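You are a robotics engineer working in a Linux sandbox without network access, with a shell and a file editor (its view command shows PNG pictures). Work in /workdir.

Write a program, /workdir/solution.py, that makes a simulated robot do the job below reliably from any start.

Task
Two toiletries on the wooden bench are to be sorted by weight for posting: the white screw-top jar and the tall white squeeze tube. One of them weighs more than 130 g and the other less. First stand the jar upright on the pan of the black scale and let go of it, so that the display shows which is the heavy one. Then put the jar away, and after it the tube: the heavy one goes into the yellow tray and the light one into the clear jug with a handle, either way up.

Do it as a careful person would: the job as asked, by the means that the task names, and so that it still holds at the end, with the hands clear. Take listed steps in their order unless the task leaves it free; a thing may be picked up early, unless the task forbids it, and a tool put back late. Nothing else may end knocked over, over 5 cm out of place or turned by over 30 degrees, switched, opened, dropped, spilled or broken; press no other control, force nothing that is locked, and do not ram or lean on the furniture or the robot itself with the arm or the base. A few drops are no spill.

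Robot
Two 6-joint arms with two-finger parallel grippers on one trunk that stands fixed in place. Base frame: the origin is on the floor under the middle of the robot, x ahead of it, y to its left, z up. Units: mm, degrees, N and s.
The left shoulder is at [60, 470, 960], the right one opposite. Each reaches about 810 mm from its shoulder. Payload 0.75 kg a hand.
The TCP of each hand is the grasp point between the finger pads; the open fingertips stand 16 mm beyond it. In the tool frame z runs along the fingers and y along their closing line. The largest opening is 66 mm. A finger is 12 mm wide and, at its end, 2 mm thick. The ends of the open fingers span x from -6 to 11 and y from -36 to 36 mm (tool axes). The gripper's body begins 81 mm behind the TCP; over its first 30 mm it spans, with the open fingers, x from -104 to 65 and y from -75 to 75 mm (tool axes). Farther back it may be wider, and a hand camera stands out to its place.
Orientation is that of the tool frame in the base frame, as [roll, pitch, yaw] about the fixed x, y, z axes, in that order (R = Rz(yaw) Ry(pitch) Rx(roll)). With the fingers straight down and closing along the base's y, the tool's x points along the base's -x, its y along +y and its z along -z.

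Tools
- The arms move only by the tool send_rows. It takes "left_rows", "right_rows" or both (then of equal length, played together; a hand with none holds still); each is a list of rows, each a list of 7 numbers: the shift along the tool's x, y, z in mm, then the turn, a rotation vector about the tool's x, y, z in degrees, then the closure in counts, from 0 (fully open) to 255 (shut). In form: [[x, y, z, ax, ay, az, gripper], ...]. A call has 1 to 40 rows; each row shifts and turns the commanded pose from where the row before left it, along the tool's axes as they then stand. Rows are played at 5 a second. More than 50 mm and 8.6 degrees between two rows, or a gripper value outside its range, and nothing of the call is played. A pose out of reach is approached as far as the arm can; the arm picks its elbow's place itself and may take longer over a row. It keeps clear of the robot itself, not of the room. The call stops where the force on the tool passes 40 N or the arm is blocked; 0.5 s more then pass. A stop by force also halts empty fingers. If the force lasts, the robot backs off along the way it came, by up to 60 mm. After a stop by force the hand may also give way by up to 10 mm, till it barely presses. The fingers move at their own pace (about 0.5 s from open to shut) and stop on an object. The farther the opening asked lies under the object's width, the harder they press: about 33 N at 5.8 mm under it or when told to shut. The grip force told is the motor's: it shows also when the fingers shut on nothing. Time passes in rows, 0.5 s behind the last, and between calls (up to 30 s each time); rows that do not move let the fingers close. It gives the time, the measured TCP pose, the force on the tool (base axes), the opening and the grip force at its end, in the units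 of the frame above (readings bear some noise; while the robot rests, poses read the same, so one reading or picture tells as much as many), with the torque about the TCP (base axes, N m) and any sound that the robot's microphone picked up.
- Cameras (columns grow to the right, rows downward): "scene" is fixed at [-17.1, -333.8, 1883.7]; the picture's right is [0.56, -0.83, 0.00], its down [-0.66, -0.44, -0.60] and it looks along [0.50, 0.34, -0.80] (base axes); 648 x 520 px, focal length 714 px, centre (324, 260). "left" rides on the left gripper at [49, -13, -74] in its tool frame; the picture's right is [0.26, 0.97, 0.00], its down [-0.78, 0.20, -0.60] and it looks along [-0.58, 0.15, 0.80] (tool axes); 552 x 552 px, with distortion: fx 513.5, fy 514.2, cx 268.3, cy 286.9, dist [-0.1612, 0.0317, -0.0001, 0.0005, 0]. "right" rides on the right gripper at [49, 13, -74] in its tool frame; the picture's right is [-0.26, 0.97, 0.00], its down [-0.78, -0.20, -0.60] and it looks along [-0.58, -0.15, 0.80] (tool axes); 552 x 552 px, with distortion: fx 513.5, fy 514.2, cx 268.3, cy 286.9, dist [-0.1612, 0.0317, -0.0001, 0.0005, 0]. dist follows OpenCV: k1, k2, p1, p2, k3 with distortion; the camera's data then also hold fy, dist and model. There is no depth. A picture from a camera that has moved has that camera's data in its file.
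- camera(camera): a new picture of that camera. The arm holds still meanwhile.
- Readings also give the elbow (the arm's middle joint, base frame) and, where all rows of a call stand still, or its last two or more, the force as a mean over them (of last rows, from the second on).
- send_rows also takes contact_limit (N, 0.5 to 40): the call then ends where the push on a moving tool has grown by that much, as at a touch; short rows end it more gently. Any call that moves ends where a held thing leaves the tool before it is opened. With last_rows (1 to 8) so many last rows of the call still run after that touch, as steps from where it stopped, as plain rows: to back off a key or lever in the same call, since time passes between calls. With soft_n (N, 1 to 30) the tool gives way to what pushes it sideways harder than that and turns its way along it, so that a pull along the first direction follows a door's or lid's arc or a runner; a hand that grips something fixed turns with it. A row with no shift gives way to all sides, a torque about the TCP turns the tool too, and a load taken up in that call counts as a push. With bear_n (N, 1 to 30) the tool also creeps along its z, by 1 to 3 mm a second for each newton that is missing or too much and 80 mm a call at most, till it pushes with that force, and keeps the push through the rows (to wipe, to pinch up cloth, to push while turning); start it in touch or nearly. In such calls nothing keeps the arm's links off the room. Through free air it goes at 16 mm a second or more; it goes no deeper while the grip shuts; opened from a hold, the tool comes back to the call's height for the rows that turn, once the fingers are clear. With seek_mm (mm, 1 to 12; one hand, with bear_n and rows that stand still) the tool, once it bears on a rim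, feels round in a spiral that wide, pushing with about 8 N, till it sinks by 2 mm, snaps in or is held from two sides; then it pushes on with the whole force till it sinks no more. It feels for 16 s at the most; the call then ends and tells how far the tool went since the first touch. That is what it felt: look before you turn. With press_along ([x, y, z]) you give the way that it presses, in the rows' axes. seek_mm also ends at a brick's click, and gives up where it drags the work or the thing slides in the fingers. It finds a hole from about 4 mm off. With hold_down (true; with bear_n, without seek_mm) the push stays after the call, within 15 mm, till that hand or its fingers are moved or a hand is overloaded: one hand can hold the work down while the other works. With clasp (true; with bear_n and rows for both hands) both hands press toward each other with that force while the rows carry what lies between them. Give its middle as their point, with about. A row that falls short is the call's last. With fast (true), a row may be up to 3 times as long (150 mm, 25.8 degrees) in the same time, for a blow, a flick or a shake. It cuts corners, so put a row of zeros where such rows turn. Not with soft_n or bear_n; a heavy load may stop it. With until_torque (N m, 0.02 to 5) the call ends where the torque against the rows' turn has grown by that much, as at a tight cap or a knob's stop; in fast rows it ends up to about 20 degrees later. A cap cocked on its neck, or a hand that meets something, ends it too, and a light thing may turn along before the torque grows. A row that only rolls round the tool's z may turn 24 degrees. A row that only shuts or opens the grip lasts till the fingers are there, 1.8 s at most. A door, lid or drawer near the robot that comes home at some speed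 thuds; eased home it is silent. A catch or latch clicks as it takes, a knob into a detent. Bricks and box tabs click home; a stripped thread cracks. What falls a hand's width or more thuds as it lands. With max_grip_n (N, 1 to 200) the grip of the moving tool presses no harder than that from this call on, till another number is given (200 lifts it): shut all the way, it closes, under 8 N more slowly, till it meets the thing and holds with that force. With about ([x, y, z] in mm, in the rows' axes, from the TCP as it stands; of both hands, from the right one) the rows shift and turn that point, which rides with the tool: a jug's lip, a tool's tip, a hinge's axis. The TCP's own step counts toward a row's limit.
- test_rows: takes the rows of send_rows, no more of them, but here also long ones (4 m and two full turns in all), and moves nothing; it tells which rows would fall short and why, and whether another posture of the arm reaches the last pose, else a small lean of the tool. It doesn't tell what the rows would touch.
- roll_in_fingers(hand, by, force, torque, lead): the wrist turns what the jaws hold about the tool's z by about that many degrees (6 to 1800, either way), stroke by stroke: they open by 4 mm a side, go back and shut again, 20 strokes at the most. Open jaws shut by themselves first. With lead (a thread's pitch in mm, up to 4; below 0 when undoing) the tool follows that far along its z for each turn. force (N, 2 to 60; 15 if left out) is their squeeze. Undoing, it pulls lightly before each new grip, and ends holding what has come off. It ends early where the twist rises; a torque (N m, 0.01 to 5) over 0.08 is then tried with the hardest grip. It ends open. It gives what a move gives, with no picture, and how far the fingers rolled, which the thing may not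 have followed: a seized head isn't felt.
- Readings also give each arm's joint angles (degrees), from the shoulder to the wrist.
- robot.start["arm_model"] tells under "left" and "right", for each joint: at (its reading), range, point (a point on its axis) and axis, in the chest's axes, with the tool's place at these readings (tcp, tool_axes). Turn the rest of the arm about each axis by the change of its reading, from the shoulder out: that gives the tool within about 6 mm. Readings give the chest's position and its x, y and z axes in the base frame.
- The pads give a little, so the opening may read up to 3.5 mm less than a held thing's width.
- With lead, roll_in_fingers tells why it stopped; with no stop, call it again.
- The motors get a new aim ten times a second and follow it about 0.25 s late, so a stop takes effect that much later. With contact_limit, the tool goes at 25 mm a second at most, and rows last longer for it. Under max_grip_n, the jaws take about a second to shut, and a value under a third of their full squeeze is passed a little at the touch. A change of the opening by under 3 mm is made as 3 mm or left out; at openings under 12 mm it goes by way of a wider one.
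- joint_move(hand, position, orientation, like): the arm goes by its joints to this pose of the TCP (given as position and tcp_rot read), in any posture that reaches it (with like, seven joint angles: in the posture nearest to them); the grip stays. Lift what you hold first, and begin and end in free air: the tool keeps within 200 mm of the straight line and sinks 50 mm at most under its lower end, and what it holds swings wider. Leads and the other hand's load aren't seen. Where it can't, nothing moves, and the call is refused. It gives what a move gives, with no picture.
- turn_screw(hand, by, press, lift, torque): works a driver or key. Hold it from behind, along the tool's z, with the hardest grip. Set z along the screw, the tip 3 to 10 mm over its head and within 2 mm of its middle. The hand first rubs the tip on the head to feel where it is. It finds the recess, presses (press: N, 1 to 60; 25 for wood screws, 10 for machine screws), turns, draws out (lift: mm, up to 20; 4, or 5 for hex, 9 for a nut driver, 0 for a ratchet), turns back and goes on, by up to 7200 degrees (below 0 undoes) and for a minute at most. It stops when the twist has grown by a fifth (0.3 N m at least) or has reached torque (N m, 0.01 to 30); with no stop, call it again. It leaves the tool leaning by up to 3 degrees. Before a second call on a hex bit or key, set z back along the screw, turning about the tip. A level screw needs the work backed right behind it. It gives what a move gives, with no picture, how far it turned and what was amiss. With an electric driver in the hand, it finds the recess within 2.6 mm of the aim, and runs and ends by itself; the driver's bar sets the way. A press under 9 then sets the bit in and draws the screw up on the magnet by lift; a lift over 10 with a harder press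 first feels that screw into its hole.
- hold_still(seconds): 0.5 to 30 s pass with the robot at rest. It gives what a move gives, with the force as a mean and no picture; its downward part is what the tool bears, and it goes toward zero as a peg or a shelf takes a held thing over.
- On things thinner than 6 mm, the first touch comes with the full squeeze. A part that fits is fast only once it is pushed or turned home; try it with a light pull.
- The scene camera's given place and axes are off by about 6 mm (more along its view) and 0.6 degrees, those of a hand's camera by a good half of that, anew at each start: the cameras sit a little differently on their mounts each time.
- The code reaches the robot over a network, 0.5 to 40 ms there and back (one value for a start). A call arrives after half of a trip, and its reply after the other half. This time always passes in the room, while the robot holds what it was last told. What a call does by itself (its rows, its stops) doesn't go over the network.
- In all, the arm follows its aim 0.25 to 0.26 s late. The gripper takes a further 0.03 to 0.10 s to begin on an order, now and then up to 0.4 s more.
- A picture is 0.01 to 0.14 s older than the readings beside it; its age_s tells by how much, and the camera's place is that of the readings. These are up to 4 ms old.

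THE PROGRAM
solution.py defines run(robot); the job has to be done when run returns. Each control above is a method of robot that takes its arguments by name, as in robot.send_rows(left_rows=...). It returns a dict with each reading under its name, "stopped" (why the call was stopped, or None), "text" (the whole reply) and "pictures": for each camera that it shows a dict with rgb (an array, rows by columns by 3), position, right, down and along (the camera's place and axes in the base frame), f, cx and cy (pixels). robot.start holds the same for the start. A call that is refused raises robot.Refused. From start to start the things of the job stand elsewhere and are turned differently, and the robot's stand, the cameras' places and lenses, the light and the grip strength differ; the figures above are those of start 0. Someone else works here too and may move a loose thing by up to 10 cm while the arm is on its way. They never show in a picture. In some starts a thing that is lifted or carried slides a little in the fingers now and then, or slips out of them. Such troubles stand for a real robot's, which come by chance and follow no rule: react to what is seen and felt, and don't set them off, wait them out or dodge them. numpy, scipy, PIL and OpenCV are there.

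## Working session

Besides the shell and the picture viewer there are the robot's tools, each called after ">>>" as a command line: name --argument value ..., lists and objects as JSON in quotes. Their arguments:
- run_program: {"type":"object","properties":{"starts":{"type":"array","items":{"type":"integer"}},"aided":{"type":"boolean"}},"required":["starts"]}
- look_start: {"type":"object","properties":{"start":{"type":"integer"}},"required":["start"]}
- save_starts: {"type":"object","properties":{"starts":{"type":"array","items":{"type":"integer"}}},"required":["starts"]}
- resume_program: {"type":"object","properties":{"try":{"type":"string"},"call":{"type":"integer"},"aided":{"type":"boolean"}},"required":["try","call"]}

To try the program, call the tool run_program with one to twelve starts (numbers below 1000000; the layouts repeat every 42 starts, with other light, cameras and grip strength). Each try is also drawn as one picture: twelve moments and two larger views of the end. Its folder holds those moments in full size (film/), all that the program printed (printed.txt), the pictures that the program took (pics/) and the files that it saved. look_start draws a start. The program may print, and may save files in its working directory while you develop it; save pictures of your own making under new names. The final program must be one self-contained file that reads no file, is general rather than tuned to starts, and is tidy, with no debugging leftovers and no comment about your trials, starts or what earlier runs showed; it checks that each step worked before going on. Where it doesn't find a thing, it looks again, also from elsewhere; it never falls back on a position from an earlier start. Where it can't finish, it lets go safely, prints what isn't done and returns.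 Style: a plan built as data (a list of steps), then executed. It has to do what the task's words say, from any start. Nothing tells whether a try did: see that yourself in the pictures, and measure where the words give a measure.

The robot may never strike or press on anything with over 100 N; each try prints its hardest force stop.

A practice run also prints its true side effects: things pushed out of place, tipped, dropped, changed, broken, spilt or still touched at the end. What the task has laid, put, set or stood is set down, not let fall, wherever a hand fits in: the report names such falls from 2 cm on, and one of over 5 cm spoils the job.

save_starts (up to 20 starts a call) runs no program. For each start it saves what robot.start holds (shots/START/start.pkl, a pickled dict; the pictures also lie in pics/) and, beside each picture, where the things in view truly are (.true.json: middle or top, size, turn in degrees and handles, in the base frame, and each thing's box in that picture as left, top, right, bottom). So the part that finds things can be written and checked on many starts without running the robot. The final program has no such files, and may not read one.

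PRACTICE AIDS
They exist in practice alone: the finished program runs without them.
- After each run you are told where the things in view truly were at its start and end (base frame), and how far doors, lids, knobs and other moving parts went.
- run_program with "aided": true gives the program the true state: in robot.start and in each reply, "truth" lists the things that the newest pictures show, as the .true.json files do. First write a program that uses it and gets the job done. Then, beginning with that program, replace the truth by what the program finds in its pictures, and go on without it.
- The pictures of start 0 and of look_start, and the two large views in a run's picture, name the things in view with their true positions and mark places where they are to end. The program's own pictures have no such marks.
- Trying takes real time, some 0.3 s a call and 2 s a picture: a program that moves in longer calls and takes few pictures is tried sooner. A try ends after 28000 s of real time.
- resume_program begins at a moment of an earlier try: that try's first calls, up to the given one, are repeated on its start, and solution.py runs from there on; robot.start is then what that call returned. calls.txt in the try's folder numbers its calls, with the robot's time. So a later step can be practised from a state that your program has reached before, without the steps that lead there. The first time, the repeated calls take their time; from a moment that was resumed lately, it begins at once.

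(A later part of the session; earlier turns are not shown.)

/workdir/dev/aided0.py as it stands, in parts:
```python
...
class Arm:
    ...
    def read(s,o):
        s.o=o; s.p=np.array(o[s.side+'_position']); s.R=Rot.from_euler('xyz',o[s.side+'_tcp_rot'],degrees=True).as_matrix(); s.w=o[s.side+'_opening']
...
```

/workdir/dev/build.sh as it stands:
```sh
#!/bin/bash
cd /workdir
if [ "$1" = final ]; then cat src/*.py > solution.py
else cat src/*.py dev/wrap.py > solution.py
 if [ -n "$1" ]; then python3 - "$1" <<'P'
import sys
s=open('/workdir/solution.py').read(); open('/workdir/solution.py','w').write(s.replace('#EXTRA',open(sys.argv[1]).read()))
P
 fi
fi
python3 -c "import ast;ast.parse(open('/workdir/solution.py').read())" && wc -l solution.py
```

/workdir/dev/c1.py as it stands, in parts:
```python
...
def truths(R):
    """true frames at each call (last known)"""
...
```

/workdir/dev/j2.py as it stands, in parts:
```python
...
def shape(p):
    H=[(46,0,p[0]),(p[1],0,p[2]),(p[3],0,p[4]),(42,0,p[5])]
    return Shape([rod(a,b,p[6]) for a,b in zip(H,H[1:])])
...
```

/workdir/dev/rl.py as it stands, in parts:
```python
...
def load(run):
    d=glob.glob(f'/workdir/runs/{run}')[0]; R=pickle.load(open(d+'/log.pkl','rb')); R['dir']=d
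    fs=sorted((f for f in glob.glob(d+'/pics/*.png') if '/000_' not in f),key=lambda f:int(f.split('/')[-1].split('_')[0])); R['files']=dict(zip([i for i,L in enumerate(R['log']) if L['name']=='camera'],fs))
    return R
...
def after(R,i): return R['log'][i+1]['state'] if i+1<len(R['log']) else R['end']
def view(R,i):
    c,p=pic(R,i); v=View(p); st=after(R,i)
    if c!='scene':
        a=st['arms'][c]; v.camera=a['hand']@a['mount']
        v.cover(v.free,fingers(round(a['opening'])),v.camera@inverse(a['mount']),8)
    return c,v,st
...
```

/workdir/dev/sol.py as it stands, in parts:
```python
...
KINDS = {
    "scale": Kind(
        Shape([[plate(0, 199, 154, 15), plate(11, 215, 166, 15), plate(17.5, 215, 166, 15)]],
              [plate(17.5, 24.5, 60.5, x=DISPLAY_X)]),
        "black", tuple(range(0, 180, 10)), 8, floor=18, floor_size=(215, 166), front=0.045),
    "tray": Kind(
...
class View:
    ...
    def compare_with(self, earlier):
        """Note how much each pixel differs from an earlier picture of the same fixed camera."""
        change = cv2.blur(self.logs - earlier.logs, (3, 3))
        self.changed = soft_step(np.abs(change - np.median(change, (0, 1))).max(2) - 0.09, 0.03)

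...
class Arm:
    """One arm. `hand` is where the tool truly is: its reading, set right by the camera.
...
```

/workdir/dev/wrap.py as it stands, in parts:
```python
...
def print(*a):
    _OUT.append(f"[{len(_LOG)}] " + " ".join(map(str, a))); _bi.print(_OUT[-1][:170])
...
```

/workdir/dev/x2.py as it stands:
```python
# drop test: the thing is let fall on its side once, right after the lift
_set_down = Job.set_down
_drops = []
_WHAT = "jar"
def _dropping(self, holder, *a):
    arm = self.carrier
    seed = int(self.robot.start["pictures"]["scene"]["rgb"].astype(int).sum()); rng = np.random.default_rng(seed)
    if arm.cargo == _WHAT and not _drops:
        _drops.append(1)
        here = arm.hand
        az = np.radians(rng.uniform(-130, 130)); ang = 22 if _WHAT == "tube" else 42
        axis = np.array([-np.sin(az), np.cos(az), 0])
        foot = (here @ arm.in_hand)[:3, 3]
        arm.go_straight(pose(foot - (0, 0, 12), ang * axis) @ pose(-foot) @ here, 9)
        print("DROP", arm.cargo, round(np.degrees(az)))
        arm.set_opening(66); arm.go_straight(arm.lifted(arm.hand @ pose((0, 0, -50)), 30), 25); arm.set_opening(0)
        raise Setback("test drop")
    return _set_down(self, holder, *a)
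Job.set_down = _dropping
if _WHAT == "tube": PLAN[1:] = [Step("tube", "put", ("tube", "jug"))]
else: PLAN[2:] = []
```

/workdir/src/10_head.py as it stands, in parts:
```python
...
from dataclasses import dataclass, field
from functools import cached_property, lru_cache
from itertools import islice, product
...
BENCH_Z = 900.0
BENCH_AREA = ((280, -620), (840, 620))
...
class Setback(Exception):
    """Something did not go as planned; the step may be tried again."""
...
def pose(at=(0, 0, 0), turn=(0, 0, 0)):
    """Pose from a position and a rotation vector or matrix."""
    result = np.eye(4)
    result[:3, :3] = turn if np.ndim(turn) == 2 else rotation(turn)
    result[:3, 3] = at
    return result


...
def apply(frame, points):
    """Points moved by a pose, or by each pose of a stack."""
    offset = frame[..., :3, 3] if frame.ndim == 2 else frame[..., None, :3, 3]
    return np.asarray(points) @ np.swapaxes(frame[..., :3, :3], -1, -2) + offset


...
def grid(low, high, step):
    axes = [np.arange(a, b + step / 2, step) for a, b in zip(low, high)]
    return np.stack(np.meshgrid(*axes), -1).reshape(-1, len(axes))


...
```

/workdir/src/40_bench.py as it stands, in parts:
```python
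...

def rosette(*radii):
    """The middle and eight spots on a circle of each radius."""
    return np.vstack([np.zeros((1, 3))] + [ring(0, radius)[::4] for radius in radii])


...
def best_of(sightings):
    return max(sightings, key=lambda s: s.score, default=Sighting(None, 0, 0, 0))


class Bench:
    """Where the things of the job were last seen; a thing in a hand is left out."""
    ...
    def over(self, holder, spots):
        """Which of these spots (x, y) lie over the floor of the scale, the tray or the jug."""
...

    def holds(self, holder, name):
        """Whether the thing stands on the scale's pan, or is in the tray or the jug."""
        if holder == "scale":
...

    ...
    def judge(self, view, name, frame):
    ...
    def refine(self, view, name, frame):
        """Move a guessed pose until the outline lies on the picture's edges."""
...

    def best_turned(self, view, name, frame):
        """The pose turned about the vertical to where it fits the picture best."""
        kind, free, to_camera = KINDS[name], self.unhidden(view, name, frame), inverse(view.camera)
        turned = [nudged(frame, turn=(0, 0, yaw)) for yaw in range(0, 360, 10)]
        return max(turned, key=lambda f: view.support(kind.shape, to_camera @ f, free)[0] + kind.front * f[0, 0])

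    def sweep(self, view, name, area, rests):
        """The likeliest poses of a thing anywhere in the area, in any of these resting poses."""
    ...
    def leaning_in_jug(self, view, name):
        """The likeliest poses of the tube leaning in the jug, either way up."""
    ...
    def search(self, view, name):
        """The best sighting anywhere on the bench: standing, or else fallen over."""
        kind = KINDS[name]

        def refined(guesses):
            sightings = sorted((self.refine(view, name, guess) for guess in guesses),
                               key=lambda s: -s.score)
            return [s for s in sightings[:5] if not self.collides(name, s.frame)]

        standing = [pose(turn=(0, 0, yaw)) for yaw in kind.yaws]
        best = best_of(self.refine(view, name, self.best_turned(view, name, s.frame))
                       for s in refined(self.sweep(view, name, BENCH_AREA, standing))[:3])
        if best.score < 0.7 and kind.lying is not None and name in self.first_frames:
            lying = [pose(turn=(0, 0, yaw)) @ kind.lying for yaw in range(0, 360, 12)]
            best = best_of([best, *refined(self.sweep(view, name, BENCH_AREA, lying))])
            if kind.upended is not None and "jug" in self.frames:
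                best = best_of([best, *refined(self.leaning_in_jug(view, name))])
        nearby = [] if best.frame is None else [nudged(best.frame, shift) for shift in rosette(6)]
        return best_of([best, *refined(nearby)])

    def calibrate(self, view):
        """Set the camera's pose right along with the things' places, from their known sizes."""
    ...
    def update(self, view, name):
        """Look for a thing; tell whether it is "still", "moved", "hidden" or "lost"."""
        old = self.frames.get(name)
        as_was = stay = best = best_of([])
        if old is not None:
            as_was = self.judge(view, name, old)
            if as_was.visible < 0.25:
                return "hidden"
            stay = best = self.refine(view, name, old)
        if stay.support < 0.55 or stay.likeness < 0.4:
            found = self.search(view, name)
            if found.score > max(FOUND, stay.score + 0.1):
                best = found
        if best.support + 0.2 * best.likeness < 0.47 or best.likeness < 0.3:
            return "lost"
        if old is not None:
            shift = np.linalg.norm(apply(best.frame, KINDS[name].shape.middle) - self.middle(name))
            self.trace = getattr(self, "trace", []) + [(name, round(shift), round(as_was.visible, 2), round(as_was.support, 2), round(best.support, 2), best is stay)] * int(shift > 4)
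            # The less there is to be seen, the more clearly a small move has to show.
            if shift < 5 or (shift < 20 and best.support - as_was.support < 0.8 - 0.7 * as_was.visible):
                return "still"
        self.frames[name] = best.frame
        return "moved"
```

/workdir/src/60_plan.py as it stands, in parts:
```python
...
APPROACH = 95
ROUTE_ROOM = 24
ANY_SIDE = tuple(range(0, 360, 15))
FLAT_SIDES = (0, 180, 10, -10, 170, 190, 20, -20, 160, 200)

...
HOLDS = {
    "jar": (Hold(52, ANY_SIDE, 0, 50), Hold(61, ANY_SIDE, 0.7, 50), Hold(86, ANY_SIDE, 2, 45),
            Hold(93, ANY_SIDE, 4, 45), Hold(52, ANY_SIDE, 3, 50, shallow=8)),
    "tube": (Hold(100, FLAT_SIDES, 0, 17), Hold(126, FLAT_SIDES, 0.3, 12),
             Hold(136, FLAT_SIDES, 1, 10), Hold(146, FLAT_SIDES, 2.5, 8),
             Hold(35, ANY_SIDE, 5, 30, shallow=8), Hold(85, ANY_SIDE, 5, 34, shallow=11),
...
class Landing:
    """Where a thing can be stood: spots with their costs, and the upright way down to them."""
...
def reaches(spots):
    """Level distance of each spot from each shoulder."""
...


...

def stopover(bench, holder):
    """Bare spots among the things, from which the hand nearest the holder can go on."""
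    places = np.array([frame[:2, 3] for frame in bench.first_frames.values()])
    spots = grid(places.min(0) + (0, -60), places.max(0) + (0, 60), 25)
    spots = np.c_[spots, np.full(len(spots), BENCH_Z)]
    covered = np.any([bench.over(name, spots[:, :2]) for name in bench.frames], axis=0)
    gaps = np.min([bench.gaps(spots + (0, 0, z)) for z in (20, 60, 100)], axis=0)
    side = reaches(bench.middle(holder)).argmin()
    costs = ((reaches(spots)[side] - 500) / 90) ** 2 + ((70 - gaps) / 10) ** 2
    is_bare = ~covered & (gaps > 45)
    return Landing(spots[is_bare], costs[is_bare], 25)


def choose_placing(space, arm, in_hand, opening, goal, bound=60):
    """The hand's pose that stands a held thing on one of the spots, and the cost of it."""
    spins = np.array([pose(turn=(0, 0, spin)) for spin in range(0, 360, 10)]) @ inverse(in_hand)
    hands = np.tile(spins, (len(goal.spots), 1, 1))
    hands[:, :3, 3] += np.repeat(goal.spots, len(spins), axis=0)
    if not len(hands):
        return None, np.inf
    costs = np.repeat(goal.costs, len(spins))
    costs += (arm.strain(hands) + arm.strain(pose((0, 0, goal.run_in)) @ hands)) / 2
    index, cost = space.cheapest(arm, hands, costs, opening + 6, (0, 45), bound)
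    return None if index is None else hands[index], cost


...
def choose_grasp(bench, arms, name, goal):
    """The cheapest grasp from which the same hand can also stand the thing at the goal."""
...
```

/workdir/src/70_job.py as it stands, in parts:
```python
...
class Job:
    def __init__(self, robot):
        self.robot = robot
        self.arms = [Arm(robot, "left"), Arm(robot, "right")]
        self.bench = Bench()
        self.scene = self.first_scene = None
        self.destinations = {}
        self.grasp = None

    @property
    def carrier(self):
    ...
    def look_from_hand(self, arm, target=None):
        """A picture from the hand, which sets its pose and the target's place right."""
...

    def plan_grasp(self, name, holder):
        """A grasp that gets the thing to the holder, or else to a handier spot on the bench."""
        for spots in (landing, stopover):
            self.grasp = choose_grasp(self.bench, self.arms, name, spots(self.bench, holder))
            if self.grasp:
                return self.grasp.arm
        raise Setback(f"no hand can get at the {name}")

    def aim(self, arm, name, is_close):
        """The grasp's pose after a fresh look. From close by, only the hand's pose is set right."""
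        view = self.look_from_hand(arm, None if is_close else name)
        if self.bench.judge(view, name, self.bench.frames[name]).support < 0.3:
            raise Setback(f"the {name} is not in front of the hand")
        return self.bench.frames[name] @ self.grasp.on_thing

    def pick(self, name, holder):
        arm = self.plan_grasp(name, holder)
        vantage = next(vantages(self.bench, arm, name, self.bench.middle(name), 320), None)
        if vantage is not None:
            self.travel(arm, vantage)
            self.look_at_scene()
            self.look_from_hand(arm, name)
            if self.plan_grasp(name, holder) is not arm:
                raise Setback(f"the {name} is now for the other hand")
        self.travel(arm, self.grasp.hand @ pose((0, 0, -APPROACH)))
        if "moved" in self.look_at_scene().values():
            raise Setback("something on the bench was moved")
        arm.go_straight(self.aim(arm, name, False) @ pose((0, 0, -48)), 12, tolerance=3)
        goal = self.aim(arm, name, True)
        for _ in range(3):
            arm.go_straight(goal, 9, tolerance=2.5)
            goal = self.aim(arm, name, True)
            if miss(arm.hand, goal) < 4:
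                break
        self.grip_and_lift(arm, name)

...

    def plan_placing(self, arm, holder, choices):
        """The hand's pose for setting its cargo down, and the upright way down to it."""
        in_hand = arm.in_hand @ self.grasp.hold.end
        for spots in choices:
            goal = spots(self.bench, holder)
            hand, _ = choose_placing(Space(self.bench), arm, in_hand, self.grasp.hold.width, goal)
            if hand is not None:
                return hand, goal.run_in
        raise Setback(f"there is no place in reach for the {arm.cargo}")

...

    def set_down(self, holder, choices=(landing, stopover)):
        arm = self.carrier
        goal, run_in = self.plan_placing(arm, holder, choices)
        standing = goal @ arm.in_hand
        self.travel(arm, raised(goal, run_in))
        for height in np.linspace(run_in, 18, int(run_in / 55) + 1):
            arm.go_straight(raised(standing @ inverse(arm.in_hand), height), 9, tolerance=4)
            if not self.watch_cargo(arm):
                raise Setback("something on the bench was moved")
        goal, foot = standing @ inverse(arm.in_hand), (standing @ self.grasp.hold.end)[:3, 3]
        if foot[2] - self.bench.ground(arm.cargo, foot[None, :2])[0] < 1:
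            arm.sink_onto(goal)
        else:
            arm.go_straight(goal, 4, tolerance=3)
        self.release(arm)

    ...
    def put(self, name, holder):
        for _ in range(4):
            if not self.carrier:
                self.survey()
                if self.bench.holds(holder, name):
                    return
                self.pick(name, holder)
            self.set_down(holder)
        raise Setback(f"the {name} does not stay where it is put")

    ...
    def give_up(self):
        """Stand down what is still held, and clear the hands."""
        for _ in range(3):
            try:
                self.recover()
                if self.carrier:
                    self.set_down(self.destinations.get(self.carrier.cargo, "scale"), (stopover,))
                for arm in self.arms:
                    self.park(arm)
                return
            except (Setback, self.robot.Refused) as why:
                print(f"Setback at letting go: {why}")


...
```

```bash
cd /workdir; python3 - <<'P'
p='src/10_head.py'; s=open(p).read()
s=s.replace("from functools import cached_property, lru_cache","from functools import cached_property, lru_cache, partial")
open(p,'w').write(s)

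p='src/60_plan.py'; s=open(p).read()
old=s[s.index('def stopover('):s.index('def choose_placing(')]
new='''def stopover(bench, name, toward):
    """Bare spots among the things, handy for the hand nearest a point and clear of the other toiletry."""
    places = np.array([frame[:2, 3] for frame in bench.first_frames.values()])
    spots = grid(places.min(0) + (0, -60), places.max(0) + (0, 60), 25)
    spots = np.c_[spots, np.full(len(spots), BENCH_Z)]
    covered = np.any([bench.over(holder, spots[:, :2]) for holder in bench.frames], axis=0)
    gaps = np.min([bench.gaps(spots + (0, 0, z)) for z in (20, 60, 100)], axis=0)
    costs = ((reaches(spots)[reaches(toward).argmin()] - 500) / 90) ** 2 + ((70 - gaps) / 10) ** 2
    for other in HOLDS.keys() & bench.frames.keys() - {name}:
        apart = np.linalg.norm((spots - bench.middle(other))[:, :2], axis=1)
        costs += (np.maximum(ELBOW_ROOM - apart, 0) / 20) ** 2
    is_bare = ~covered & (gaps > 45)
    return Landing(spots[is_bare], costs[is_bare], 25)


def errands(bench, name, holder):
    """What to carry, and the places for it by preference.

    The thing goes to its holder, or else to a handier spot. If no hand gets at it,
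    the other toiletry may be in the way.
    """
    yield name, [partial(landing, bench, holder), partial(stopover, bench, name, bench.middle(holder))]
    for other in HOLDS.keys() & bench.frames.keys() - {name}:
        middle = bench.middle(other)
        is_put_away = bench.holds("tray", other) or bench.holds("jug", other)
        if not is_put_away and np.linalg.norm((middle - bench.middle(name))[:2]) < ELBOW_ROOM:
            yield other, [partial(stopover, bench, other, middle)]


'''
s=s.replace(old,new).replace("ROUTE_ROOM = 24\n","ROUTE_ROOM = 24\nELBOW_ROOM = 190\n"); open(p,'w').write(s)

p='src/40_bench.py'; s=open(p).read()
s=s.replace('''    def best_turned(self, view, name, frame):''','''    def end_for_end(self, view, name, frame):
        """The best sighting of a lying thing near this pose, with its ends either way round."""
        middle = apply(frame, KINDS[name].shape.middle)
        along = frame[:3, 2] * (1, 1, 0)
        return best_of(self.refine(view, name, pose(middle + shift * along, (0, 0, yaw)) @ pose(-middle) @ frame)
                       for shift, yaw in product((0, -10, 10, -20, 20), (0, 180)))

    def best_turned(self, view, name, frame):''')
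s=s.replace('''            best = best_of([best, *refined(self.sweep(view, name, BENCH_AREA, lying))])
''','''            best = best_of([best, *(self.end_for_end(view, name, s.frame)
                                    for s in refined(self.sweep(view, name, BENCH_AREA, lying))[:2])])
''')
s=s.replace('''            stay = best = self.refine(view, name, old)
        if stay.support''','''            stay = self.refine(view, name, old)
            if stay.support < 0.55 and KINDS[name].upended is not None and self.holds("jug", name):
                stay = best_of([stay, *(self.refine(view, name, f) for f in self.leaning_in_jug(view, name))])
            best = stay
        if stay.support''')
open(p,'w').write(s)

p='src/70_job.py'; s=open(p).read()
s=s.replace("        self.grasp = None\n\n    @property","        self.grasp, self.places = None, []\n\n    @property")
old=s[s.index('    def plan_grasp('):s.index('    def aim(')]
new='''    def plan_grasp(self, name):
        """Choose a grasp that gets the thing to one of its places; returns the arm for it, if any."""
        for spots in self.places:
            self.grasp = choose_grasp(self.bench, self.arms, name, spots())
            if self.grasp:
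                return self.grasp.arm
        return None

    def begin_errand(self, name, holder):
        for cargo, self.places in errands(self.bench, name, holder):
            if self.plan_grasp(cargo):
                return self.pick(self.grasp.arm, cargo)
        raise Setback(f"no hand can get at the {name}")

'''
s=s.replace(old,new)
s=s.replace('''    def pick(self, name, holder):
        arm = self.plan_grasp(name, holder)
        vantage''','''    def pick(self, arm, name):
        vantage''')
s=s.replace('''            self.look_from_hand(arm, name)
            if self.plan_grasp(name, holder) is not arm:
                raise Setback(f"the {name} is now for the other hand")
''','''            view = self.look_from_hand(arm, name)
            if is_lying(self.bench.frames[name]):
                self.bench.frames[name] = self.bench.end_for_end(view, name, self.bench.frames[name]).frame
            if self.plan_grasp(name) is not arm:
                raise Setback(f"the {name} is not for the {arm.side} hand after all")
''')
s=s.replace('''    def plan_placing(self, arm, holder, choices):''','''    def plan_placing(self, arm):''')
s=s.replace('''        for spots in choices:
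            goal = spots(self.bench, holder)
''','''        for spots in self.places:
            goal = spots()
''')
s=s.replace('''    def set_down(self, holder, choices=(landing, stopover)):
        arm = self.carrier
        goal, run_in = self.plan_placing(arm, holder, choices)
''','''    def set_down(self, arm):
        goal, run_in = self.plan_placing(arm)
''')
s=s.replace('''                self.pick(name, holder)
            self.set_down(holder)
''','''                self.begin_errand(name, holder)
            self.set_down(self.carrier)
''')
s=s.replace('''                    self.set_down(self.destinations.get(self.carrier.cargo, "scale"), (stopover,))
''','''                    self.places = self.places[-1:]
                    self.set_down(self.carrier)
''')
s=s.replace("        for _ in range(4):\n            if not self.carrier:","        for _ in range(5):\n            if not self.carrier:")
open(p,'w').write(s)
p='src/40_bench.py'; s=open(p).read()
s=s.replace('''def rosette(*radii):''','''def is_lying(frame):
    return abs(frame[2, 2]) < 0.3


def rosette(*radii):''')
open(p,'w').write(s)
P
cat > dev/l2.py <<'P'
# lying things: replay search in scene + end_for_end in the hand view
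from c1 import *
for run,name in [(r,'tube') for r in ('013_start20','013_start21','013_start22','013_start24','013_start25')]+[(r,'jar') for r in ('014_start20','014_start21','014_start22','014_start26')]:
    R=load(run); T=truths(R); first=None; out=[]
    for i in R['files']:
        c,v,st=view(R,i); w=R['log'][i]['where']
        if c=='scene' and first is None and 'survey' in w:
            first=v; b=Bench()
            for n in KINDS: b.update(v,n)
            b.calibrate(v); b.first_frames=dict(b.frames); continue
        if name not in T[i] or not 60<T[i][name][1]<179 or any(a['cargo'] for a in st['arms'].values()): continue
        b.frames=dict(R['log'][i]['state']['frames']); t=time.time()
        if c=='scene' and 'survey' in w:
            v.camera=first.camera; v.compare_with(first); r=b.update(v,name); s=b.judge(v,name,b.frames[name]) if name in b.frames else None
        elif c!='scene' and w[-4]=='pick' and name in st['frames']:
            b.frames=dict(st['frames']); s=b.end_for_end(v,name,b.frames[name]); r='hand'
            m=apply(s.frame,KINDS[name].shape.middle); o=b.refine(v,name,pose(m,(0,0,180))@pose(-m)@s.frame); r+=' other %.2f'%o.score
        elif c!='scene' and 'search_with_hands' in w:
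            b.frames=dict(st['frames']); r='search '+b.update(v,name); s=b.judge(v,name,b.frames[name]) if name in b.frames else None
        else: continue
        if s is None: print(run,i+1,r); continue
        off=T[i]['scale'][0][:3,3]-b.frames['scale'][:3,3]
        print(run,i+1,r,'%.2f'%s.score,'err',(apply(s.frame,(0,0,51 if name=='jar' else 90))+off-T[i][name][2]).round(),'dir',round(np.degrees(np.arctan2(s.frame[1,2],s.frame[0,2]))),'tilt',round(np.degrees(np.arccos(s.frame[2,2]))),T[i][name][1],'t%.1f'%(time.time()-t))
        if len(out)>2: break
        out.append(1)
P
cd dev; cat c1.py | head -30; python3 l2.py
```

```text
from rl import *
NM={'vitamin jar':'jar','hand cream tube':'tube','measuring jug':'jug','pocket finds tray inside':'tray','dosing scale pan':'scale'}
def truths(R):
    """true frames at each call (last known)"""
    cur={}; out=[]
    for x in [dict(reply=R['start'])]+R['log']:
        for t in x['reply'].get('truth',[]):
            n=NM.get(t['name'])
            if not n: continue
            c=np.array(t.get('centre',t.get('top')),float); yaw=t['yaw']
            if n=='jar': f=pose(c-(0,0,51))
            if n=='tube': f=pose(c-(0,0,90),(0,0,yaw))
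            if n=='jug': f=pose((c[0],c[1],900),(0,0,yaw-180))@pose((-21.6,0,0))
            if n=='tray': f=pose((c[0],c[1],900),(0,0,yaw+180))
            if n=='scale': f=pose((c[0],c[1],900),(0,0,yaw+90))@pose((-18,0,0))
            cur[n]=(f,t.get('tilt',0),c)
        out.append(dict(cur))
    return out[1:]
def true_cam(R,T,i,names=None):
    c,v,st=view(R,i); A=st['arms'][c]
    fr={n:f for n,(f,tl,_) in T[i].items() if n!=A['cargo'] and tl<2}
    if A['cargo']: v.cover(v.free,KINDS[A['cargo']].shape,v.camera@inverse(A['mount'])@A['in_hand'],8)
    off=np.mean([fr[n][:3,3]-st['frames'][n][:3,3] for n in ('scale','tray')],0)
    cam=pose(off)@v.camera; B=Bench(); B.frames=fr
    for _ in range(2):
        v.camera=cam
        terms=[Term(v,KINDS[n].shape,lambda x,n=n,cam=cam:inverse(nudged(cam,x[:3],x[3:]))@fr[n],B.unhidden(v,n,fr[n])) for n in fr if names is None or n in names]
        x=fit(terms,[10]*3+[2]*3,HAND_REACHES); cam=nudged(cam,x[:3],x[3:])
    v.camera=cam
    return v,fr,A,[round(t.evidence(x),2) for t in terms],B
013_start20 27 moved 0.87 err [-1.  1. -1.] dir 75 tilt 94 94 t0.8
013_start20 33 hand other 0.36 0.74 err [-3. -2. -1.] dir 76 tilt 93 94 t0.1
013_start20 36 hand other 0.24 0.74 err [-2. -1. -1.] dir 75 tilt 94 94 t0.1
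013_start20 38 hand other 0.25 0.74 err [-2. -0. -1.] dir 75 tilt 94 94 t0.1
013_start21 27 moved 0.74 err [-1. -0. -1.] dir 131 tilt 94 94 t0.9
013_start21 28 still 0.75 err [-1. -0. -1.] dir 131 tilt 94 94 t0.0
013_start21 29 still 0.74 err [-1. -0. -1.] dir 131 tilt 94 94 t0.0
013_start21 30 still 0.75 err [-1. -0. -1.] dir 131 tilt 94 94 t0.0
013_start22 27 moved 0.70 err [-2.  9. -0.] dir 99 tilt 99 94 t1.0
013_start22 29 search moved 0.81 err [-3.  3. -1.] dir 104 tilt 95 94 t2.5
013_start22 36 hand other 0.22 0.73 err [-2.  2. -1.] dir 104 tilt 93 94 t0.1
013_start22 39 hand other 0.18 0.76 err [-3.  2. -2.] dir 103 tilt 91 94 t0.1
013_start24 27 moved 0.66 err [ 1.  1. -4.] dir -69 tilt 95 91 t0.9
013_start24 29 search moved 0.70 err [ 4. -1. -4.] dir -69 tilt 93 91 t2.4
013_start24 33 hand other 0.03 0.62 err [-1. -1. -4.] dir -70 tilt 93 91 t0.1
013_start24 36 hand other 0.33 0.55 err [-1. -1. -4.] dir -70 tilt 93 91 t0.1
013_start25 27 moved 0.56 err [ 2. -2. -4.] dir -68 tilt 94 92 t0.8
013_start25 30 hand other 0.20 0.66 err [ 3. -2. -4.] dir -67 tilt 94 92 t0.1
013_start25 35 hand other 0.21 0.64 err [ 2. -2. -4.] dir -68 tilt 94 92 t0.1
013_start25 37 hand other 0.37 0.44 err [ 2. -3. -4.] dir -68 tilt 94 92 t0.1
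014_start20 26 moved 0.80 err [-0. -3.  0.] dir 84 tilt 89 90 t0.4
014_start20 27 still 0.80 err [-0. -3.  0.] dir 84 tilt 89 90 t0.0
014_start20 28 still 0.80 err [-0. -3.  0.] dir 84 tilt 89 90 t0.0
014_start20 29 still 0.80 err [-0. -3.  0.] dir 84 tilt 89 90 t0.0
014_start21 28 moved 0.72 err [ 1. -2.  0.] dir 167 tilt 89 90 t0.5
014_start21 34 hand other 0.27 0.66 err [ 0. -2.  0.] dir 166 tilt 90 90 t0.1
014_start21 37 hand other 0.34 0.56 err [ 1. -2.  0.] dir 166 tilt 89 90 t0.1
014_start21 39 hand other 0.42 0.48 err [ 0. -2.  0.] dir 166 tilt 90 90 t0.1
014_start22 33 moved 0.59 err [-2. -1.  0.] dir 89 tilt 89 90 t0.6
014_start22 34 still 0.59 err [-2. -1.  0.] dir 89 tilt 89 90 t0.0
014_start22 35 still 0.59 err [-2. -1.  0.] dir 89 tilt 89 90 t0.0
014_start22 36 still 0.59 err [-2. -1.  0.] dir 89 tilt 89 90 t0.0
014_start26 27 moved 0.86 err [ 1. -0. -0.] dir 88 tilt 92 90 t0.5
014_start26 33 hand other 0.25 0.69 err [-0.  0. -0.] dir 88 tilt 91 90 t0.1
014_start26 35 hand other 0.29 0.69 err [0. 1. 0.] dir 87 tilt 89 90 t0.1
014_start26 37 hand other 0.19 0.68 err [-0. -0. -0.] dir 88 tilt 91 90 t0.1
```

```bash
cd /workdir; dev/build.sh /workdir/dev/x2.py
```

```text
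1783 solution.py
```

>>> run_program --starts '[20,22,26]' --aided true

```text
start 20: the program ran to its end; ended at 205 s after 80 calls; force stops 0; side effects: none; picture: runs/015_start20/film.png
truly, at the start (base frame, mm): vitamin jar middle [410.0, -50.0, 951.0], turned 90.0 degrees; dosing scale pan top [598.0, 20.0, 918.0], turned -90.0 degrees; pocket finds tray inside top [520.0, -180.0, 904.0], turned -180.0 degrees; hand cream tube middle [400.0, 90.0, 990.0], turned 90.0 degrees; measuring jug middle [520.0, 198.0, 963.0], turned 90.0 degrees; door key middle [340.0, 460.0, 901.0], turned 130.0 degrees; coin middle [340.0, 520.0, 901.0], turned 90.0 degrees; coat button middle [340.0, 590.0, 902.0], turned 90.0 degrees; sorting bench right drawer middle [499.0, 437.0, 781.0], slid to 0.0 (shut 0.0, open 336.0); pocket finds tray middle [520.0, -180.0, 920.0], turned -180.0 degrees; ultraviolet steriliser start button middle [662.0, 390.0, 918.0], slid to -0.0 (shut 0.0, open 3.0); toothbrush middle [564.0, 732.0, 906.0], turned -158.0 degrees
truly, at the end (base frame, mm): dosing scale pan top [598.0, 20.0, 918.0], turned -90.0 degrees; pocket finds tray inside top [520.0, -180.0, 904.0], turned -180.0 degrees; hand cream tube middle [400.0, 90.0, 990.0], turned 90.0 degrees; measuring jug middle [520.0, 198.0, 963.0], turned 90.0 degrees; coat button middle [340.0, 590.0, 902.0], turned 90.0 degrees; coin middle [340.0, 520.0, 901.0], turned 90.0 degrees; clothes peg middle [328.0, 899.0, 905.0], turned 101.0 degrees; clothes peg jaw middle [338.0, 899.0, 905.0], turned to -0.0 degrees (shut 0.0, open 20.0); door key middle [340.0, 460.0, 901.0], turned 130.0 degrees; clothes peg middle [328.0, 999.0, 905.0], turned 95.0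 degrees; clothes peg jaw middle [338.0, 999.0, 905.0], turned to -0.0 degrees (shut 0.0, open 20.0)
truly, parts that move: sorting bench right drawer slides from 0 (shut) to 336 (open) mm: 0 at the start, 0 to 0 on the way, 0 at the end; ultraviolet steriliser start button slides from 0 (shut) to 3 (open) mm: -0 at the start, -0 to -0 on the way, -0 at the end; clothes peg jaw turns from 0 (shut) to 20 (open) degrees: -0 at the start, -0 to -0 on the way, -0 at the end; clothes peg jaw turns from 0 (shut) to 20 (open) degrees: -0 at the start, -0 to -0 on the way, -0 at the end; clothes peg jaw turns from 0 (shut) to 20 (open) degrees: -0 at the start, -0 to -0 on the way, -0 at the end; dosing scale tare button slides from 0 (shut) to 2 (open) mm: -0 at the start, -0 to -0 on the way, -0 at the end; sorting bench far right drawer slides from 0 (shut) to 336 (open) mm: 0 at the start, 0 to 0 on the way, 0 at the end; travel soap case lid turns from 0 (shut) to 120 (open) degrees: -0 at the start, -0 to -0 on the way, -0 at the end
[19] DROP jar 46
[22] Setback at 'stand the jar on the scale': test drop
[32] Setback at 'stand the jar on the scale': no hand can get at the jar
[42] Setback at 'stand the jar on the scale': the jar is not for the right hand after all
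[47] Setback at 'stand the jar on the scale': no hand can get at the jar
[60] Setback at 'stand the jar on the scale': the jar is not in front of the hand
[65] Setback at 'stand the jar on the scale': no hand can get at the jar
[69] Setback at 'stand the jar on the scale': no hand can get at the jar
[79] Setback at 'stand the jar on the scale': the jar is not for the right hand after all
[80] Not done: stand the jar on the scale

start 22: the program ran to its end; ended at 161 s after 117 calls; force stops 0; side effects: vitamin jar is still touched; picture: runs/015_start22/film.png
truly, at the start (base frame, mm): vitamin jar middle [410.0, -50.0, 951.0], turned 90.0 degrees; dosing scale pan top [598.0, 20.0, 918.0], turned -90.0 degrees; pocket finds tray inside top [520.0, -180.0, 904.0], turned -180.0 degrees; hand cream tube middle [400.0, 90.0, 990.0], turned 90.0 degrees; measuring jug middle [520.0, 198.0, 963.0], turned 90.0 degrees; door key middle [340.0, 460.0, 901.0], turned 130.0 degrees; coin middle [340.0, 520.0, 901.0], turned 90.0 degrees; coat button middle [340.0, 590.0, 902.0], turned 90.0 degrees; sorting bench right drawer middle [499.0, 437.0, 781.0], slid to 0.0 (shut 0.0, open 336.0); ultraviolet steriliser start button middle [662.0, 390.0, 918.0], slid to -0.0 (shut 0.0, open 3.0); pocket finds tray middle [520.0, -180.0, 920.0], turned -180.0 degrees; toothbrush middle [564.0, 732.0, 906.0], turned -158.0 degrees
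truly, at the end (base frame, mm): vitamin jar middle [325.0, 119.0, 1194.0], turned 164.0 degrees; dosing scale pan top [598.0, 20.0, 918.0], turned -90.0 degrees; pocket finds tray inside top [520.0, -180.0, 904.0], turned -180.0 degrees; hand cream tube middle [400.0, 209.0, 990.0], turned 141.0 degrees; measuring jug middle [520.0, 198.0, 963.0], turned 90.0 degrees; vitamin jar lid middle [338.0, 164.0, 1194.0], turned 164.0 degrees; dosing scale tare button middle [494.0, -35.0, 919.0], slid to -0.0 (shut 0.0, open 2.0); dosing scale middle [580.0, 20.0, 909.0], turned -90.0 degrees; door key middle [340.0, 460.0, 901.0], turned 130.0 degrees
truly, parts that move: sorting bench right drawer slides from 0 (shut) to 336 (open) mm: 0 at the start, 0 to 0 on the way, 0 at the end; ultraviolet steriliser start button slides from 0 (shut) to 3 (open) mm: -0 at the start, -0 to -0 on the way, -0 at the end; clothes peg jaw turns from 0 (shut) to 20 (open) degrees: -0 at the start, -0 to -0 on the way, -0 at the end; clothes peg jaw turns from 0 (shut) to 20 (open) degrees: -0 at the start, -0 to -0 on the way, -0 at the end; dosing scale tare button slides from 0 (shut) to 2 (open) mm: -0 at the start, -0 to -0 on the way, -0 at the end; clothes peg jaw turns from 0 (shut) to 20 (open) degrees: -0 at the start, -0 to -0 on the way, -0 at the end; sorting bench far right drawer slides from 0 (shut) to 336 (open) mm: 0 at the start, 0 to 0 on the way, 0 at the end; travel soap case lid turns from 0 (shut) to 120 (open) degrees: -0 at the start, -0 to -0 on the way, -0 at the end
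[19] DROP jar 106
[22] Setback at 'stand the jar on the scale': test drop
[74] Setback at 'stand the jar on the scale': the left arm stopped in row 4 (left hand): the held thing left the tool; the commanded pose is now the measured one
[93] Setback at 'stand the jar on the scale': there is no place in reach for the jar
[96] Setback at 'stand the jar on the scale': there is no place in reach for the jar
[99] Setback at 'stand the jar on the scale': there is no place in reach for the jar
[102] Setback at 'stand the jar on the scale': there is no place in reach for the jar
[105] Setback at 'stand the jar on the scale': there is no place in reach for the jar
[108] Setback at 'stand the jar on the scale': there is no place in reach for the jar
[111] Setback at letting go: there is no place in reach for the jar
[114] Setback at letting go: there is no place in reach for the jar
[117] Setback at letting go: there is no place in reach for the jar
[117] Not done: stand the jar on the scale

start 26: the program ran to its end; ended at 991 s after 952 calls; force stops 0; side effects: none; picture: runs/015_start26/film.png
truly, at the start (base frame, mm): vitamin jar middle [410.0, -50.0, 951.0], turned 90.0 degrees; dosing scale pan top [598.0, 20.0, 918.0], turned -90.0 degrees; pocket finds tray inside top [520.0, -180.0, 904.0], turned -180.0 degrees; hand cream tube middle [400.0, 90.0, 990.0], turned 90.0 degrees; measuring jug middle [520.0, 198.0, 963.0], turned 90.0 degrees; door key middle [340.0, 460.0, 901.0], turned 130.0 degrees; coin middle [340.0, 520.0, 901.0], turned 90.0 degrees; coat button middle [340.0, 590.0, 902.0], turned 90.0 degrees; sorting bench right drawer middle [499.0, 437.0, 781.0], slid to 0.0 (shut 0.0, open 336.0); pocket finds tray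 middle [520.0, -180.0, 920.0], turned -180.0 degrees; ultraviolet steriliser start button middle [662.0, 390.0, 918.0], slid to -0.0 (shut 0.0, open 3.0); toothbrush middle [564.0, 732.0, 906.0], turned -158.0 degrees
truly, at the end (base frame, mm): vitamin jar middle [402.0, -10.0, 925.0], turned -172.0 degrees; dosing scale pan top [598.0, 20.0, 918.0], turned -90.0 degrees; pocket finds tray inside top [520.0, -180.0, 904.0], turned -180.0 degrees; hand cream tube middle [424.0, 159.0, 990.0], turned 141.0 degrees; measuring jug middle [520.0, 198.0, 963.0], turned 90.0 degrees
truly, parts that move: sorting bench right drawer slides from 0 (shut) to 336 (open) mm: 0 at the start, 0 to 0 on the way, 0 at the end; ultraviolet steriliser start button slides from 0 (shut) to 3 (open) mm: -0 at the start, -0 to -0 on the way, -0 at the end; dosing scale tare button slides from 0 (shut) to 2 (open) mm: -0 at the start, -0 to -0 on the way, -0 at the end; sorting bench far right drawer slides from 0 (shut) to 336 (open) mm: 0 at the start, 0 to 0 on the way, 0 at the end; travel soap case lid turns from 0 (shut) to 120 (open) degrees: -0 at the start, -0 to -0 on the way, -0 at the end; ultraviolet steriliser lid turns from 0 (shut) to 100 (open) degrees: -0 at the start, -0 to -0 on the way, -0 at the end
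[19] DROP jar 100
[22] Setback at 'stand the jar on the scale': test drop
[30] Setback at 'stand the jar on the scale': the jar is not for the right hand after all
[196] Setback at 'stand the jar on the scale': the jar does not stay where it is put
[358] Setback at 'stand the jar on the scale': the jar does not stay where it is put
[450] Setback at 'stand the jar on the scale': the tube slid in the fingers
[619] Setback at 'stand the jar on the scale': the jar does not stay where it is put
[785] Setback at 'stand the jar on the scale': the jar does not stay where it is put
[951] Setback at 'stand the jar on the scale': the jar does not stay where it is put
[952] Not done: stand the jar on the scale
```

```bash
cd /workdir; sed -i 's/_WHAT = "jar"$/_WHAT = "tube"/' dev/x2.py; dev/build.sh /workdir/dev/x2.py
```

```text
1783 solution.py
```

>>> run_program --starts '[21,22,24]' --aided true

```text
start 21: the program ran to its end; ended at 193 s after 118 calls; force stops 0; side effects: none; picture: runs/016_start21/film.png
truly, at the start (base frame, mm): vitamin jar middle [410.0, -100.0, 951.0], turned 90.0 degrees; dosing scale pan top [598.0, -30.0, 918.0], turned -90.0 degrees; pocket finds tray inside top [520.0, -230.0, 904.0], turned -180.0 degrees; hand cream tube middle [400.0, 40.0, 990.0], turned 90.0 degrees; measuring jug middle [520.0, 148.0, 963.0], turned 90.0 degrees; coin middle [340.0, 470.0, 901.0], turned 90.0 degrees; door key middle [340.0, 410.0, 901.0], turned 130.0 degrees; coat button middle [340.0, 540.0, 902.0], turned 90.0 degrees; pocket finds tray middle [520.0, -230.0, 920.0], turned -180.0 degrees; vitamin jar lid middle [410.0, -100.0, 998.0], turned 90.0 degrees; toothbrush middle [564.0, 682.0, 906.0], turned -158.0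 degrees; sorting bench right drawer middle [499.0, 387.0, 781.0], slid to 0.0 (shut 0.0, open 336.0)
truly, at the end (base frame, mm): vitamin jar middle [404.0, 132.0, 951.0], turned 105.0 degrees; dosing scale pan top [598.0, -30.0, 918.0], turned -90.0 degrees; pocket finds tray inside top [520.0, -230.0, 904.0], turned -180.0 degrees; hand cream tube middle [442.0, -58.0, 910.0], turned 12.0 degrees; measuring jug middle [520.0, 148.0, 963.0], turned 90.0 degrees; coat button middle [340.0, 540.0, 902.0], turned 90.0 degrees; clothes peg jaw middle [338.0, 849.0, 905.0], turned to -0.0 degrees (shut 0.0, open 20.0); coin middle [340.0, 470.0, 901.0], turned 90.0 degrees; clothes peg jaw middle [338.0, 949.0, 905.0], turned to -0.0 degrees (shut 0.0, open 20.0); door key middle [340.0, 410.0, 901.0], turned 130.0 degrees
truly, parts that move: sorting bench right drawer slides from 0 (shut) to 336 (open) mm: 0 at the start, 0 to 0 on the way, 0 at the end; clothes peg jaw turns from 0 (shut) to 20 (open) degrees: -0 at the start, -0 to -0 on the way, -0 at the end; clothes peg jaw turns from 0 (shut) to 20 (open) degrees: -0 at the start, -0 to -0 on the way, -0 at the end; dosing scale tare button slides from 0 (shut) to 2 (open) mm: -0 at the start, -0 to -0 on the way, -0 at the end; sorting bench far right drawer slides from 0 (shut) to 336 (open) mm: 0 at the start, 0 to 0 on the way, 0 at the end; travel soap case lid turns from 0 (shut) to 120 (open) degrees: -0 at the start, -0 to -0 on the way, -0 at the end; ultraviolet steriliser lid turns from 0 (shut) to 100 (open) degrees: -0 at the start, -0 to -0 on the way, -0 at the end
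[19] DROP tube -54
[22] Setback at 'tube': test drop
[31] Setback at 'tube': something on the bench was moved
[36] Setback at 'tube': the tube is not for the left hand after all
[41] Setback at 'tube': the tube is not for the left hand after all
[48] Setback at 'tube': something on the bench was moved
[116] Setback at 'tube': no hand can get at the tube
[117] Setback at 'tube': no hand can get at the tube
[118] Setback at 'tube': no hand can get at the tube
[118] Not done: tube

start 22: the program ran to its end; ended at 51 s after 33 calls; force stops 0; side effects: none; picture: runs/016_start22/film.png
truly, at the start (base frame, mm): vitamin jar middle [410.0, -50.0, 951.0], turned 90.0 degrees; dosing scale pan top [598.0, 20.0, 918.0], turned -90.0 degrees; pocket finds tray inside top [520.0, -180.0, 904.0], turned -180.0 degrees; hand cream tube middle [400.0, 90.0, 990.0], turned 90.0 degrees; measuring jug middle [520.0, 198.0, 963.0], turned 90.0 degrees; door key middle [340.0, 460.0, 901.0], turned 130.0 degrees; coin middle [340.0, 520.0, 901.0], turned 90.0 degrees; coat button middle [340.0, 590.0, 902.0], turned 90.0 degrees; sorting bench right drawer middle [499.0, 437.0, 781.0], slid to 0.0 (shut 0.0, open 336.0); ultraviolet steriliser start button middle [662.0, 390.0, 918.0], slid to -0.0 (shut 0.0, open 3.0); pocket finds tray middle [520.0, -180.0, 920.0], turned -180.0 degrees; toothbrush middle [564.0, 732.0, 906.0], turned -158.0 degrees
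truly, at the end (base frame, mm): vitamin jar middle [410.0, -50.0, 951.0], turned 90.0 degrees; dosing scale pan top [598.0, 20.0, 918.0], turned -90.0 degrees; pocket finds tray inside top [520.0, -180.0, 904.0], turned -180.0 degrees; hand cream tube middle [376.0, 211.0, 910.0], turned -170.0 degrees; measuring jug middle [520.0, 198.0, 963.0], turned 90.0 degrees; coat button middle [340.0, 590.0, 902.0], turned 90.0 degrees; coin middle [340.0, 520.0, 901.0], turned 90.0 degrees; clothes peg middle [328.0, 899.0, 905.0], turned 101.0 degrees; clothes peg jaw middle [338.0, 899.0, 905.0], turned to -0.0 degrees (shut 0.0, open 20.0); door key middle [340.0, 460.0, 901.0], turned 130.0 degrees; clothes peg middle [328.0, 999.0, 905.0], turned 95.0 degrees; clothes peg jaw middle [338.0, 999.0, 905.0], turned to -0.0 degrees (shut 0.0, open 20.0)
truly, parts that move: sorting bench right drawer slides from 0 (shut) to 336 (open) mm: 0 at the start, 0 to 0 on the way, 0 at the end; ultraviolet steriliser start button slides from 0 (shut) to 3 (open) mm: -0 at the start, -0 to -0 on the way, -0 at the end; clothes peg jaw turns from 0 (shut) to 20 (open) degrees: -0 at the start, -0 to -0 on the way, -0 at the end; clothes peg jaw turns from 0 (shut) to 20 (open) degrees: -0 at the start, -0 to -0 on the way, -0 at the end; dosing scale tare button slides from 0 (shut) to 2 (open) mm: -0 at the start, -0 to -0 on the way, -0 at the end; sorting bench far right drawer slides from 0 (shut) to 336 (open) mm: 0 at the start, 0 to 0 on the way, 0 at the end
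[19] DROP tube 106
[22] Setback at 'tube': test drop
[27] Setback at 'tube': no hand can get at the tube
[28] Setback at 'tube': no hand can get at the tube
[29] Setback at 'tube': no hand can get at the tube
[30] Setback at 'tube': no hand can get at the tube
[31] Setback at 'tube': no hand can get at the tube
[32] Setback at 'tube': no hand can get at the tube
[33] Setback at 'tube': no hand can get at the tube
[33] Not done: tube

start 24: the program ran to its end; ended at 135 s after 122 calls; force stops 0; side effects: none; picture: runs/016_start24/film.png
truly, at the start (base frame, mm): vitamin jar middle [410.0, -100.0, 951.0], turned 90.0 degrees; dosing scale pan top [598.0, -30.0, 918.0], turned -90.0 degrees; pocket finds tray inside top [520.0, -230.0, 904.0], turned -180.0 degrees; hand cream tube middle [400.0, 40.0, 990.0], turned 90.0 degrees; measuring jug middle [520.0, 148.0, 963.0], turned 90.0 degrees; coin middle [340.0, 470.0, 901.0], turned 90.0 degrees; door key middle [340.0, 410.0, 901.0], turned 130.0 degrees; coat button middle [340.0, 540.0, 902.0], turned 90.0 degrees; pocket finds tray middle [520.0, -230.0, 920.0], turned -180.0 degrees; vitamin jar lid middle [410.0, -100.0, 998.0], turned 90.0 degrees; toothbrush middle [564.0, 682.0, 906.0], turned -158.0 degrees; sorting bench right drawer middle [499.0, 387.0, 781.0], slid to 0.0 (shut 0.0, open 336.0)
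truly, at the end (base frame, mm): vitamin jar middle [407.0, -101.0, 951.0], turned 91.0 degrees; dosing scale pan top [598.0, -30.0, 918.0], turned -90.0 degrees; pocket finds tray inside top [520.0, -230.0, 904.0], turned -180.0 degrees; hand cream tube middle [512.0, 170.0, 985.0], turned -144.0 degrees; measuring jug middle [509.0, 155.0, 963.0], turned 95.0 degrees; coat button middle [340.0, 540.0, 902.0], turned 90.0 degrees; coin middle [340.0, 470.0, 901.0], turned 90.0 degrees; door key middle [340.0, 410.0, 901.0], turned 130.0 degrees
truly, parts that move: sorting bench right drawer slides from 0 (shut) to 336 (open) mm: 0 at the start, 0 to 0 on the way, 0 at the end; dosing scale tare button slides from 0 (shut) to 2 (open) mm: -0 at the start, -0 to -0 on the way, -0 at the end; ultraviolet steriliser start button slides from 0 (shut) to 3 (open) mm: -0 at the start, -0 to -0 on the way, -0 at the end; sorting bench far right drawer slides from 0 (shut) to 336 (open) mm: 0 at the start, 0 to 0 on the way, 0 at the end; travel soap case lid turns from 0 (shut) to 120 (open) degrees: -0 at the start, -0 to -0 on the way, -0 at the end; mending chest elastic drawer slides from 0 (shut) to 125 (open) mm: 0 at the start, 0 to 0 on the way, 0 at the end; mending chest pegs drawer slides from 0 (shut) to 125 (open) mm: 0 at the start, 0 to 0 on the way, 0 at the end; ultraviolet steriliser lid turns from 0 (shut) to 100 (open) degrees: -0 at the start, -0 to -0 on the way, -0 at the end
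[21] DROP tube -55
[24] Setback at 'tube': test drop
[40] Setback at 'tube': the left arm finds no free way
[65] Setback at 'tube': nothing bears the tube
[90] Setback at 'tube': nothing bears the tube
[122] Done:
```

```bash
cd /workdir/dev; python3 ev.py 015 | cut -c1-700; python3 ev.py 016 | cut -c1-700; cat > w1.py <<'P'
from c1 import *
import sol
def state_arms(R,i):
    st=after(R,i)
    class Fake: start=R['start']
    arms=[]
    for s in ('left','right'):
        a=Arm(Fake,s); A=st['arms'][s]
        a.offsets,a.slack,a.reading,a.cargo,a.in_hand,a.opening,a.mount=A['offsets'],A['slack'],A['reading'],A['cargo'],A['in_hand'],A['opening'],A['mount']; arms.append(a)
    b=Bench(); b.frames=dict(st['frames']); b.first_frames=dict(after(R,3)['frames'])
    return b,arms
def desc(f): return f"{f[:3,3].round()} dir {np.degrees(np.arctan2(f[1,2],f[0,2])):.0f} tilt {np.degrees(np.arccos(np.clip(f[2,2],-1,1))):.0f} xz {f[2,0]:.2f}"
if __name__=='__main__':
  for run,name,ii in (('016_start22','tube',[27]),('016_start21','tube',[27,30,35,36,40,41,116]),('015_start26','jar',[26,30,31,66]),('015_start20','jar',[26,27,32,41,42,47,60]),('015_start22','jar',[27,66,80])):
    R=load(run); T=truths(R)
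    for i in ii:
        b,arms=state_arms(R,i-1)
        print(run,i,'/'.join(R['log'][i-1]['where'][-4:-2]),desc(b.frames[name]) if name in b.frames else None,'true',T[i-1][name][2].round(),T[i-1][name][1])
P
python3 w1.py
```

```text
015_start20 calls 80 18(3,1,-30)t1 => jar [150  92  70] t90;
015_start22 calls 117 => jar [417  19 925] t90; => tube [400 209 990] t0; 93(0,-2,1)t90 96(0,-2,2)t90 99(0,-2,3)t90 102(1,1,2)t91 105(2,2,1)t90 108(2,2,2)t90 111(2,3,2)t91 114(1,3,2)t90 117(2,2,2)t90
    74:STOP grip_and_lift/go_straight stopped in row 4 (left hand): the held thing left  | 79:jar moved [ 5 -4 -1] yaw0 t91
015_start26 calls 952 => jar [402 -10 925] t90; => tube [423 159 990] t0; => tube [425 159 990] t0; => tube [425 161 990] t0; => tube [424 160 990] t0; => tube [425 158 990] t0; => tube [425 161 990] t0; => tube [425 161 990] t0; => tube [426 160 990] t0; => tube [426 161 990] t0; => tube [425 161 990] t0; => tube [425 161 990] t0; => tube [426 160 990] t0; 438(0,1,-6)t0 438:slid21 => tube [430 159 990] t0; 473:slid5 => tube [426 161 990] t0; => tube [426 160 990] t0; => tube [425 161 990] t0; => tube [427 162 990] t0; => tube [427 162 990] t0; => tube [429 162 990] t0; => tube [426 161 990] t0; => tube [425 159 990] t0; => tube [427 162 990] t0; => tube [426 163 990] t0; => tube [425 160 99
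016_start21 calls 118 => tube [441 -58 911] t94; => jar [404 108 951] t0; => jar [404 132 951] t0;
    26:jar moved [-3 -1  0] yaw0 t0
016_start22 calls 33 => tube [376 211 910] t94;
016_start24 calls 122 => tube [437 -65 913] t91; 40(-10,18,17)t91 43(-9,19,15)t91 47(-8,7,23)t171 50(-10,6,23)t171 53(-8,4,21)t171 68(-9,4,20)t170 72(-8,6,21)t169 75(-8,5,21)t169 78(-8,5,21)t169 93(-10,5,20)t168 97(-4,1,20)t166 100(-4,1,21)t166 103(-7,3,19)t166 => tube [512 170 985] t153;
    92:jug moved [-3  1  0] yaw0 t0 | 96:jug moved [-4  4  0] yaw5 t0 | 122:jug moved [-4  2  0] yaw0 t0
016_start22 27 put/survey [404. 126. 915.] dir 99 tilt 94 xz -0.08 true [376. 211. 910.] 94
016_start21 27 pick/travel [ 460. -126.  909.] dir 109 tilt 91 xz -0.01 true [441. -58. 911.] 94
016_start21 30 pick/travel [ 455. -122.  912.] dir 103 tilt 92 xz -0.01 true [441. -58. 911.] 94
016_start21 35 begin_errand/pick [ 460. -125.  909.] dir 109 tilt 90 xz -0.01 true [441. -58. 911.] 94
016_start21 36 begin_errand/pick [ 455. -121.  911.] dir 103 tilt 92 xz -0.01 true [441. -58. 911.] 94
016_start21 40 begin_errand/pick [ 453. -127.  910.] dir 103 tilt 91 xz -0.01 true [441. -58. 911.] 94
016_start21 41 begin_errand/pick [416.  63. 907.] dir -78 tilt 89 xz 0.00 true [441. -58. 911.] 94
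016_start21 116 put/survey [412.  33. 908.] dir -75 tilt 90 xz 0.01 true [442. -58. 910.] 94
015_start26 26 park/travel [370. -52. 915.] dir 100 tilt 41 xz -0.65 true [402. -10. 925.] 90
015_start26 30 begin_errand/pick [394. -64. 926.] dir 97 tilt 91 xz -1.00 true [402. -10. 925.] 90
015_start26 31 park/travel [394. -64. 926.] dir 97 tilt 91 xz -1.00 true [402. -10. 925.] 90
015_start26 66 park/travel [394. -64. 926.] dir 97 tilt 91 xz -1.00 true [402. -10. 925.] 90
015_start20 26 put/survey None true [150.  92.  70.] 90
015_start20 27 search_with_hands/travel None true [150.  92.  70.] 90
015_start20 32 park/travel [ 726. -202.  926.] dir -104 tilt 91 xz -1.00 true [150.  92.  70.] 90
015_start20 41 begin_errand/pick [ 737. -326.  924.] dir 88 tilt 89 xz -1.00 true [150.  92.  70.] 90
015_start20 42 begin_errand/pick [ 736. -317.  925.] dir 90 tilt 90 xz -1.00 true [150.  92.  70.] 90
015_start20 47 park/travel [ 739. -316.  924.] dir 96 tilt 89 xz -1.00 true [150.  92.  70.] 90
015_start20 60 pick/aim [ 723. -213.  921.] dir -94 tilt 85 xz -1.00 true [150.  92.  70.] 90
015_start22 27 put/survey [418. -30. 925.] dir 77 tilt 90 xz -1.00 true [417.  19. 925.] 90
015_start22 66 pick/travel [421. -26. 925.] dir 78 tilt 90 xz -1.00 true [418.  19. 925.] 90
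015_start22 80 pick/travel [420. -36. 926.] dir 78 tilt 90 xz -1.00 true [423.  15. 924.] 91
```

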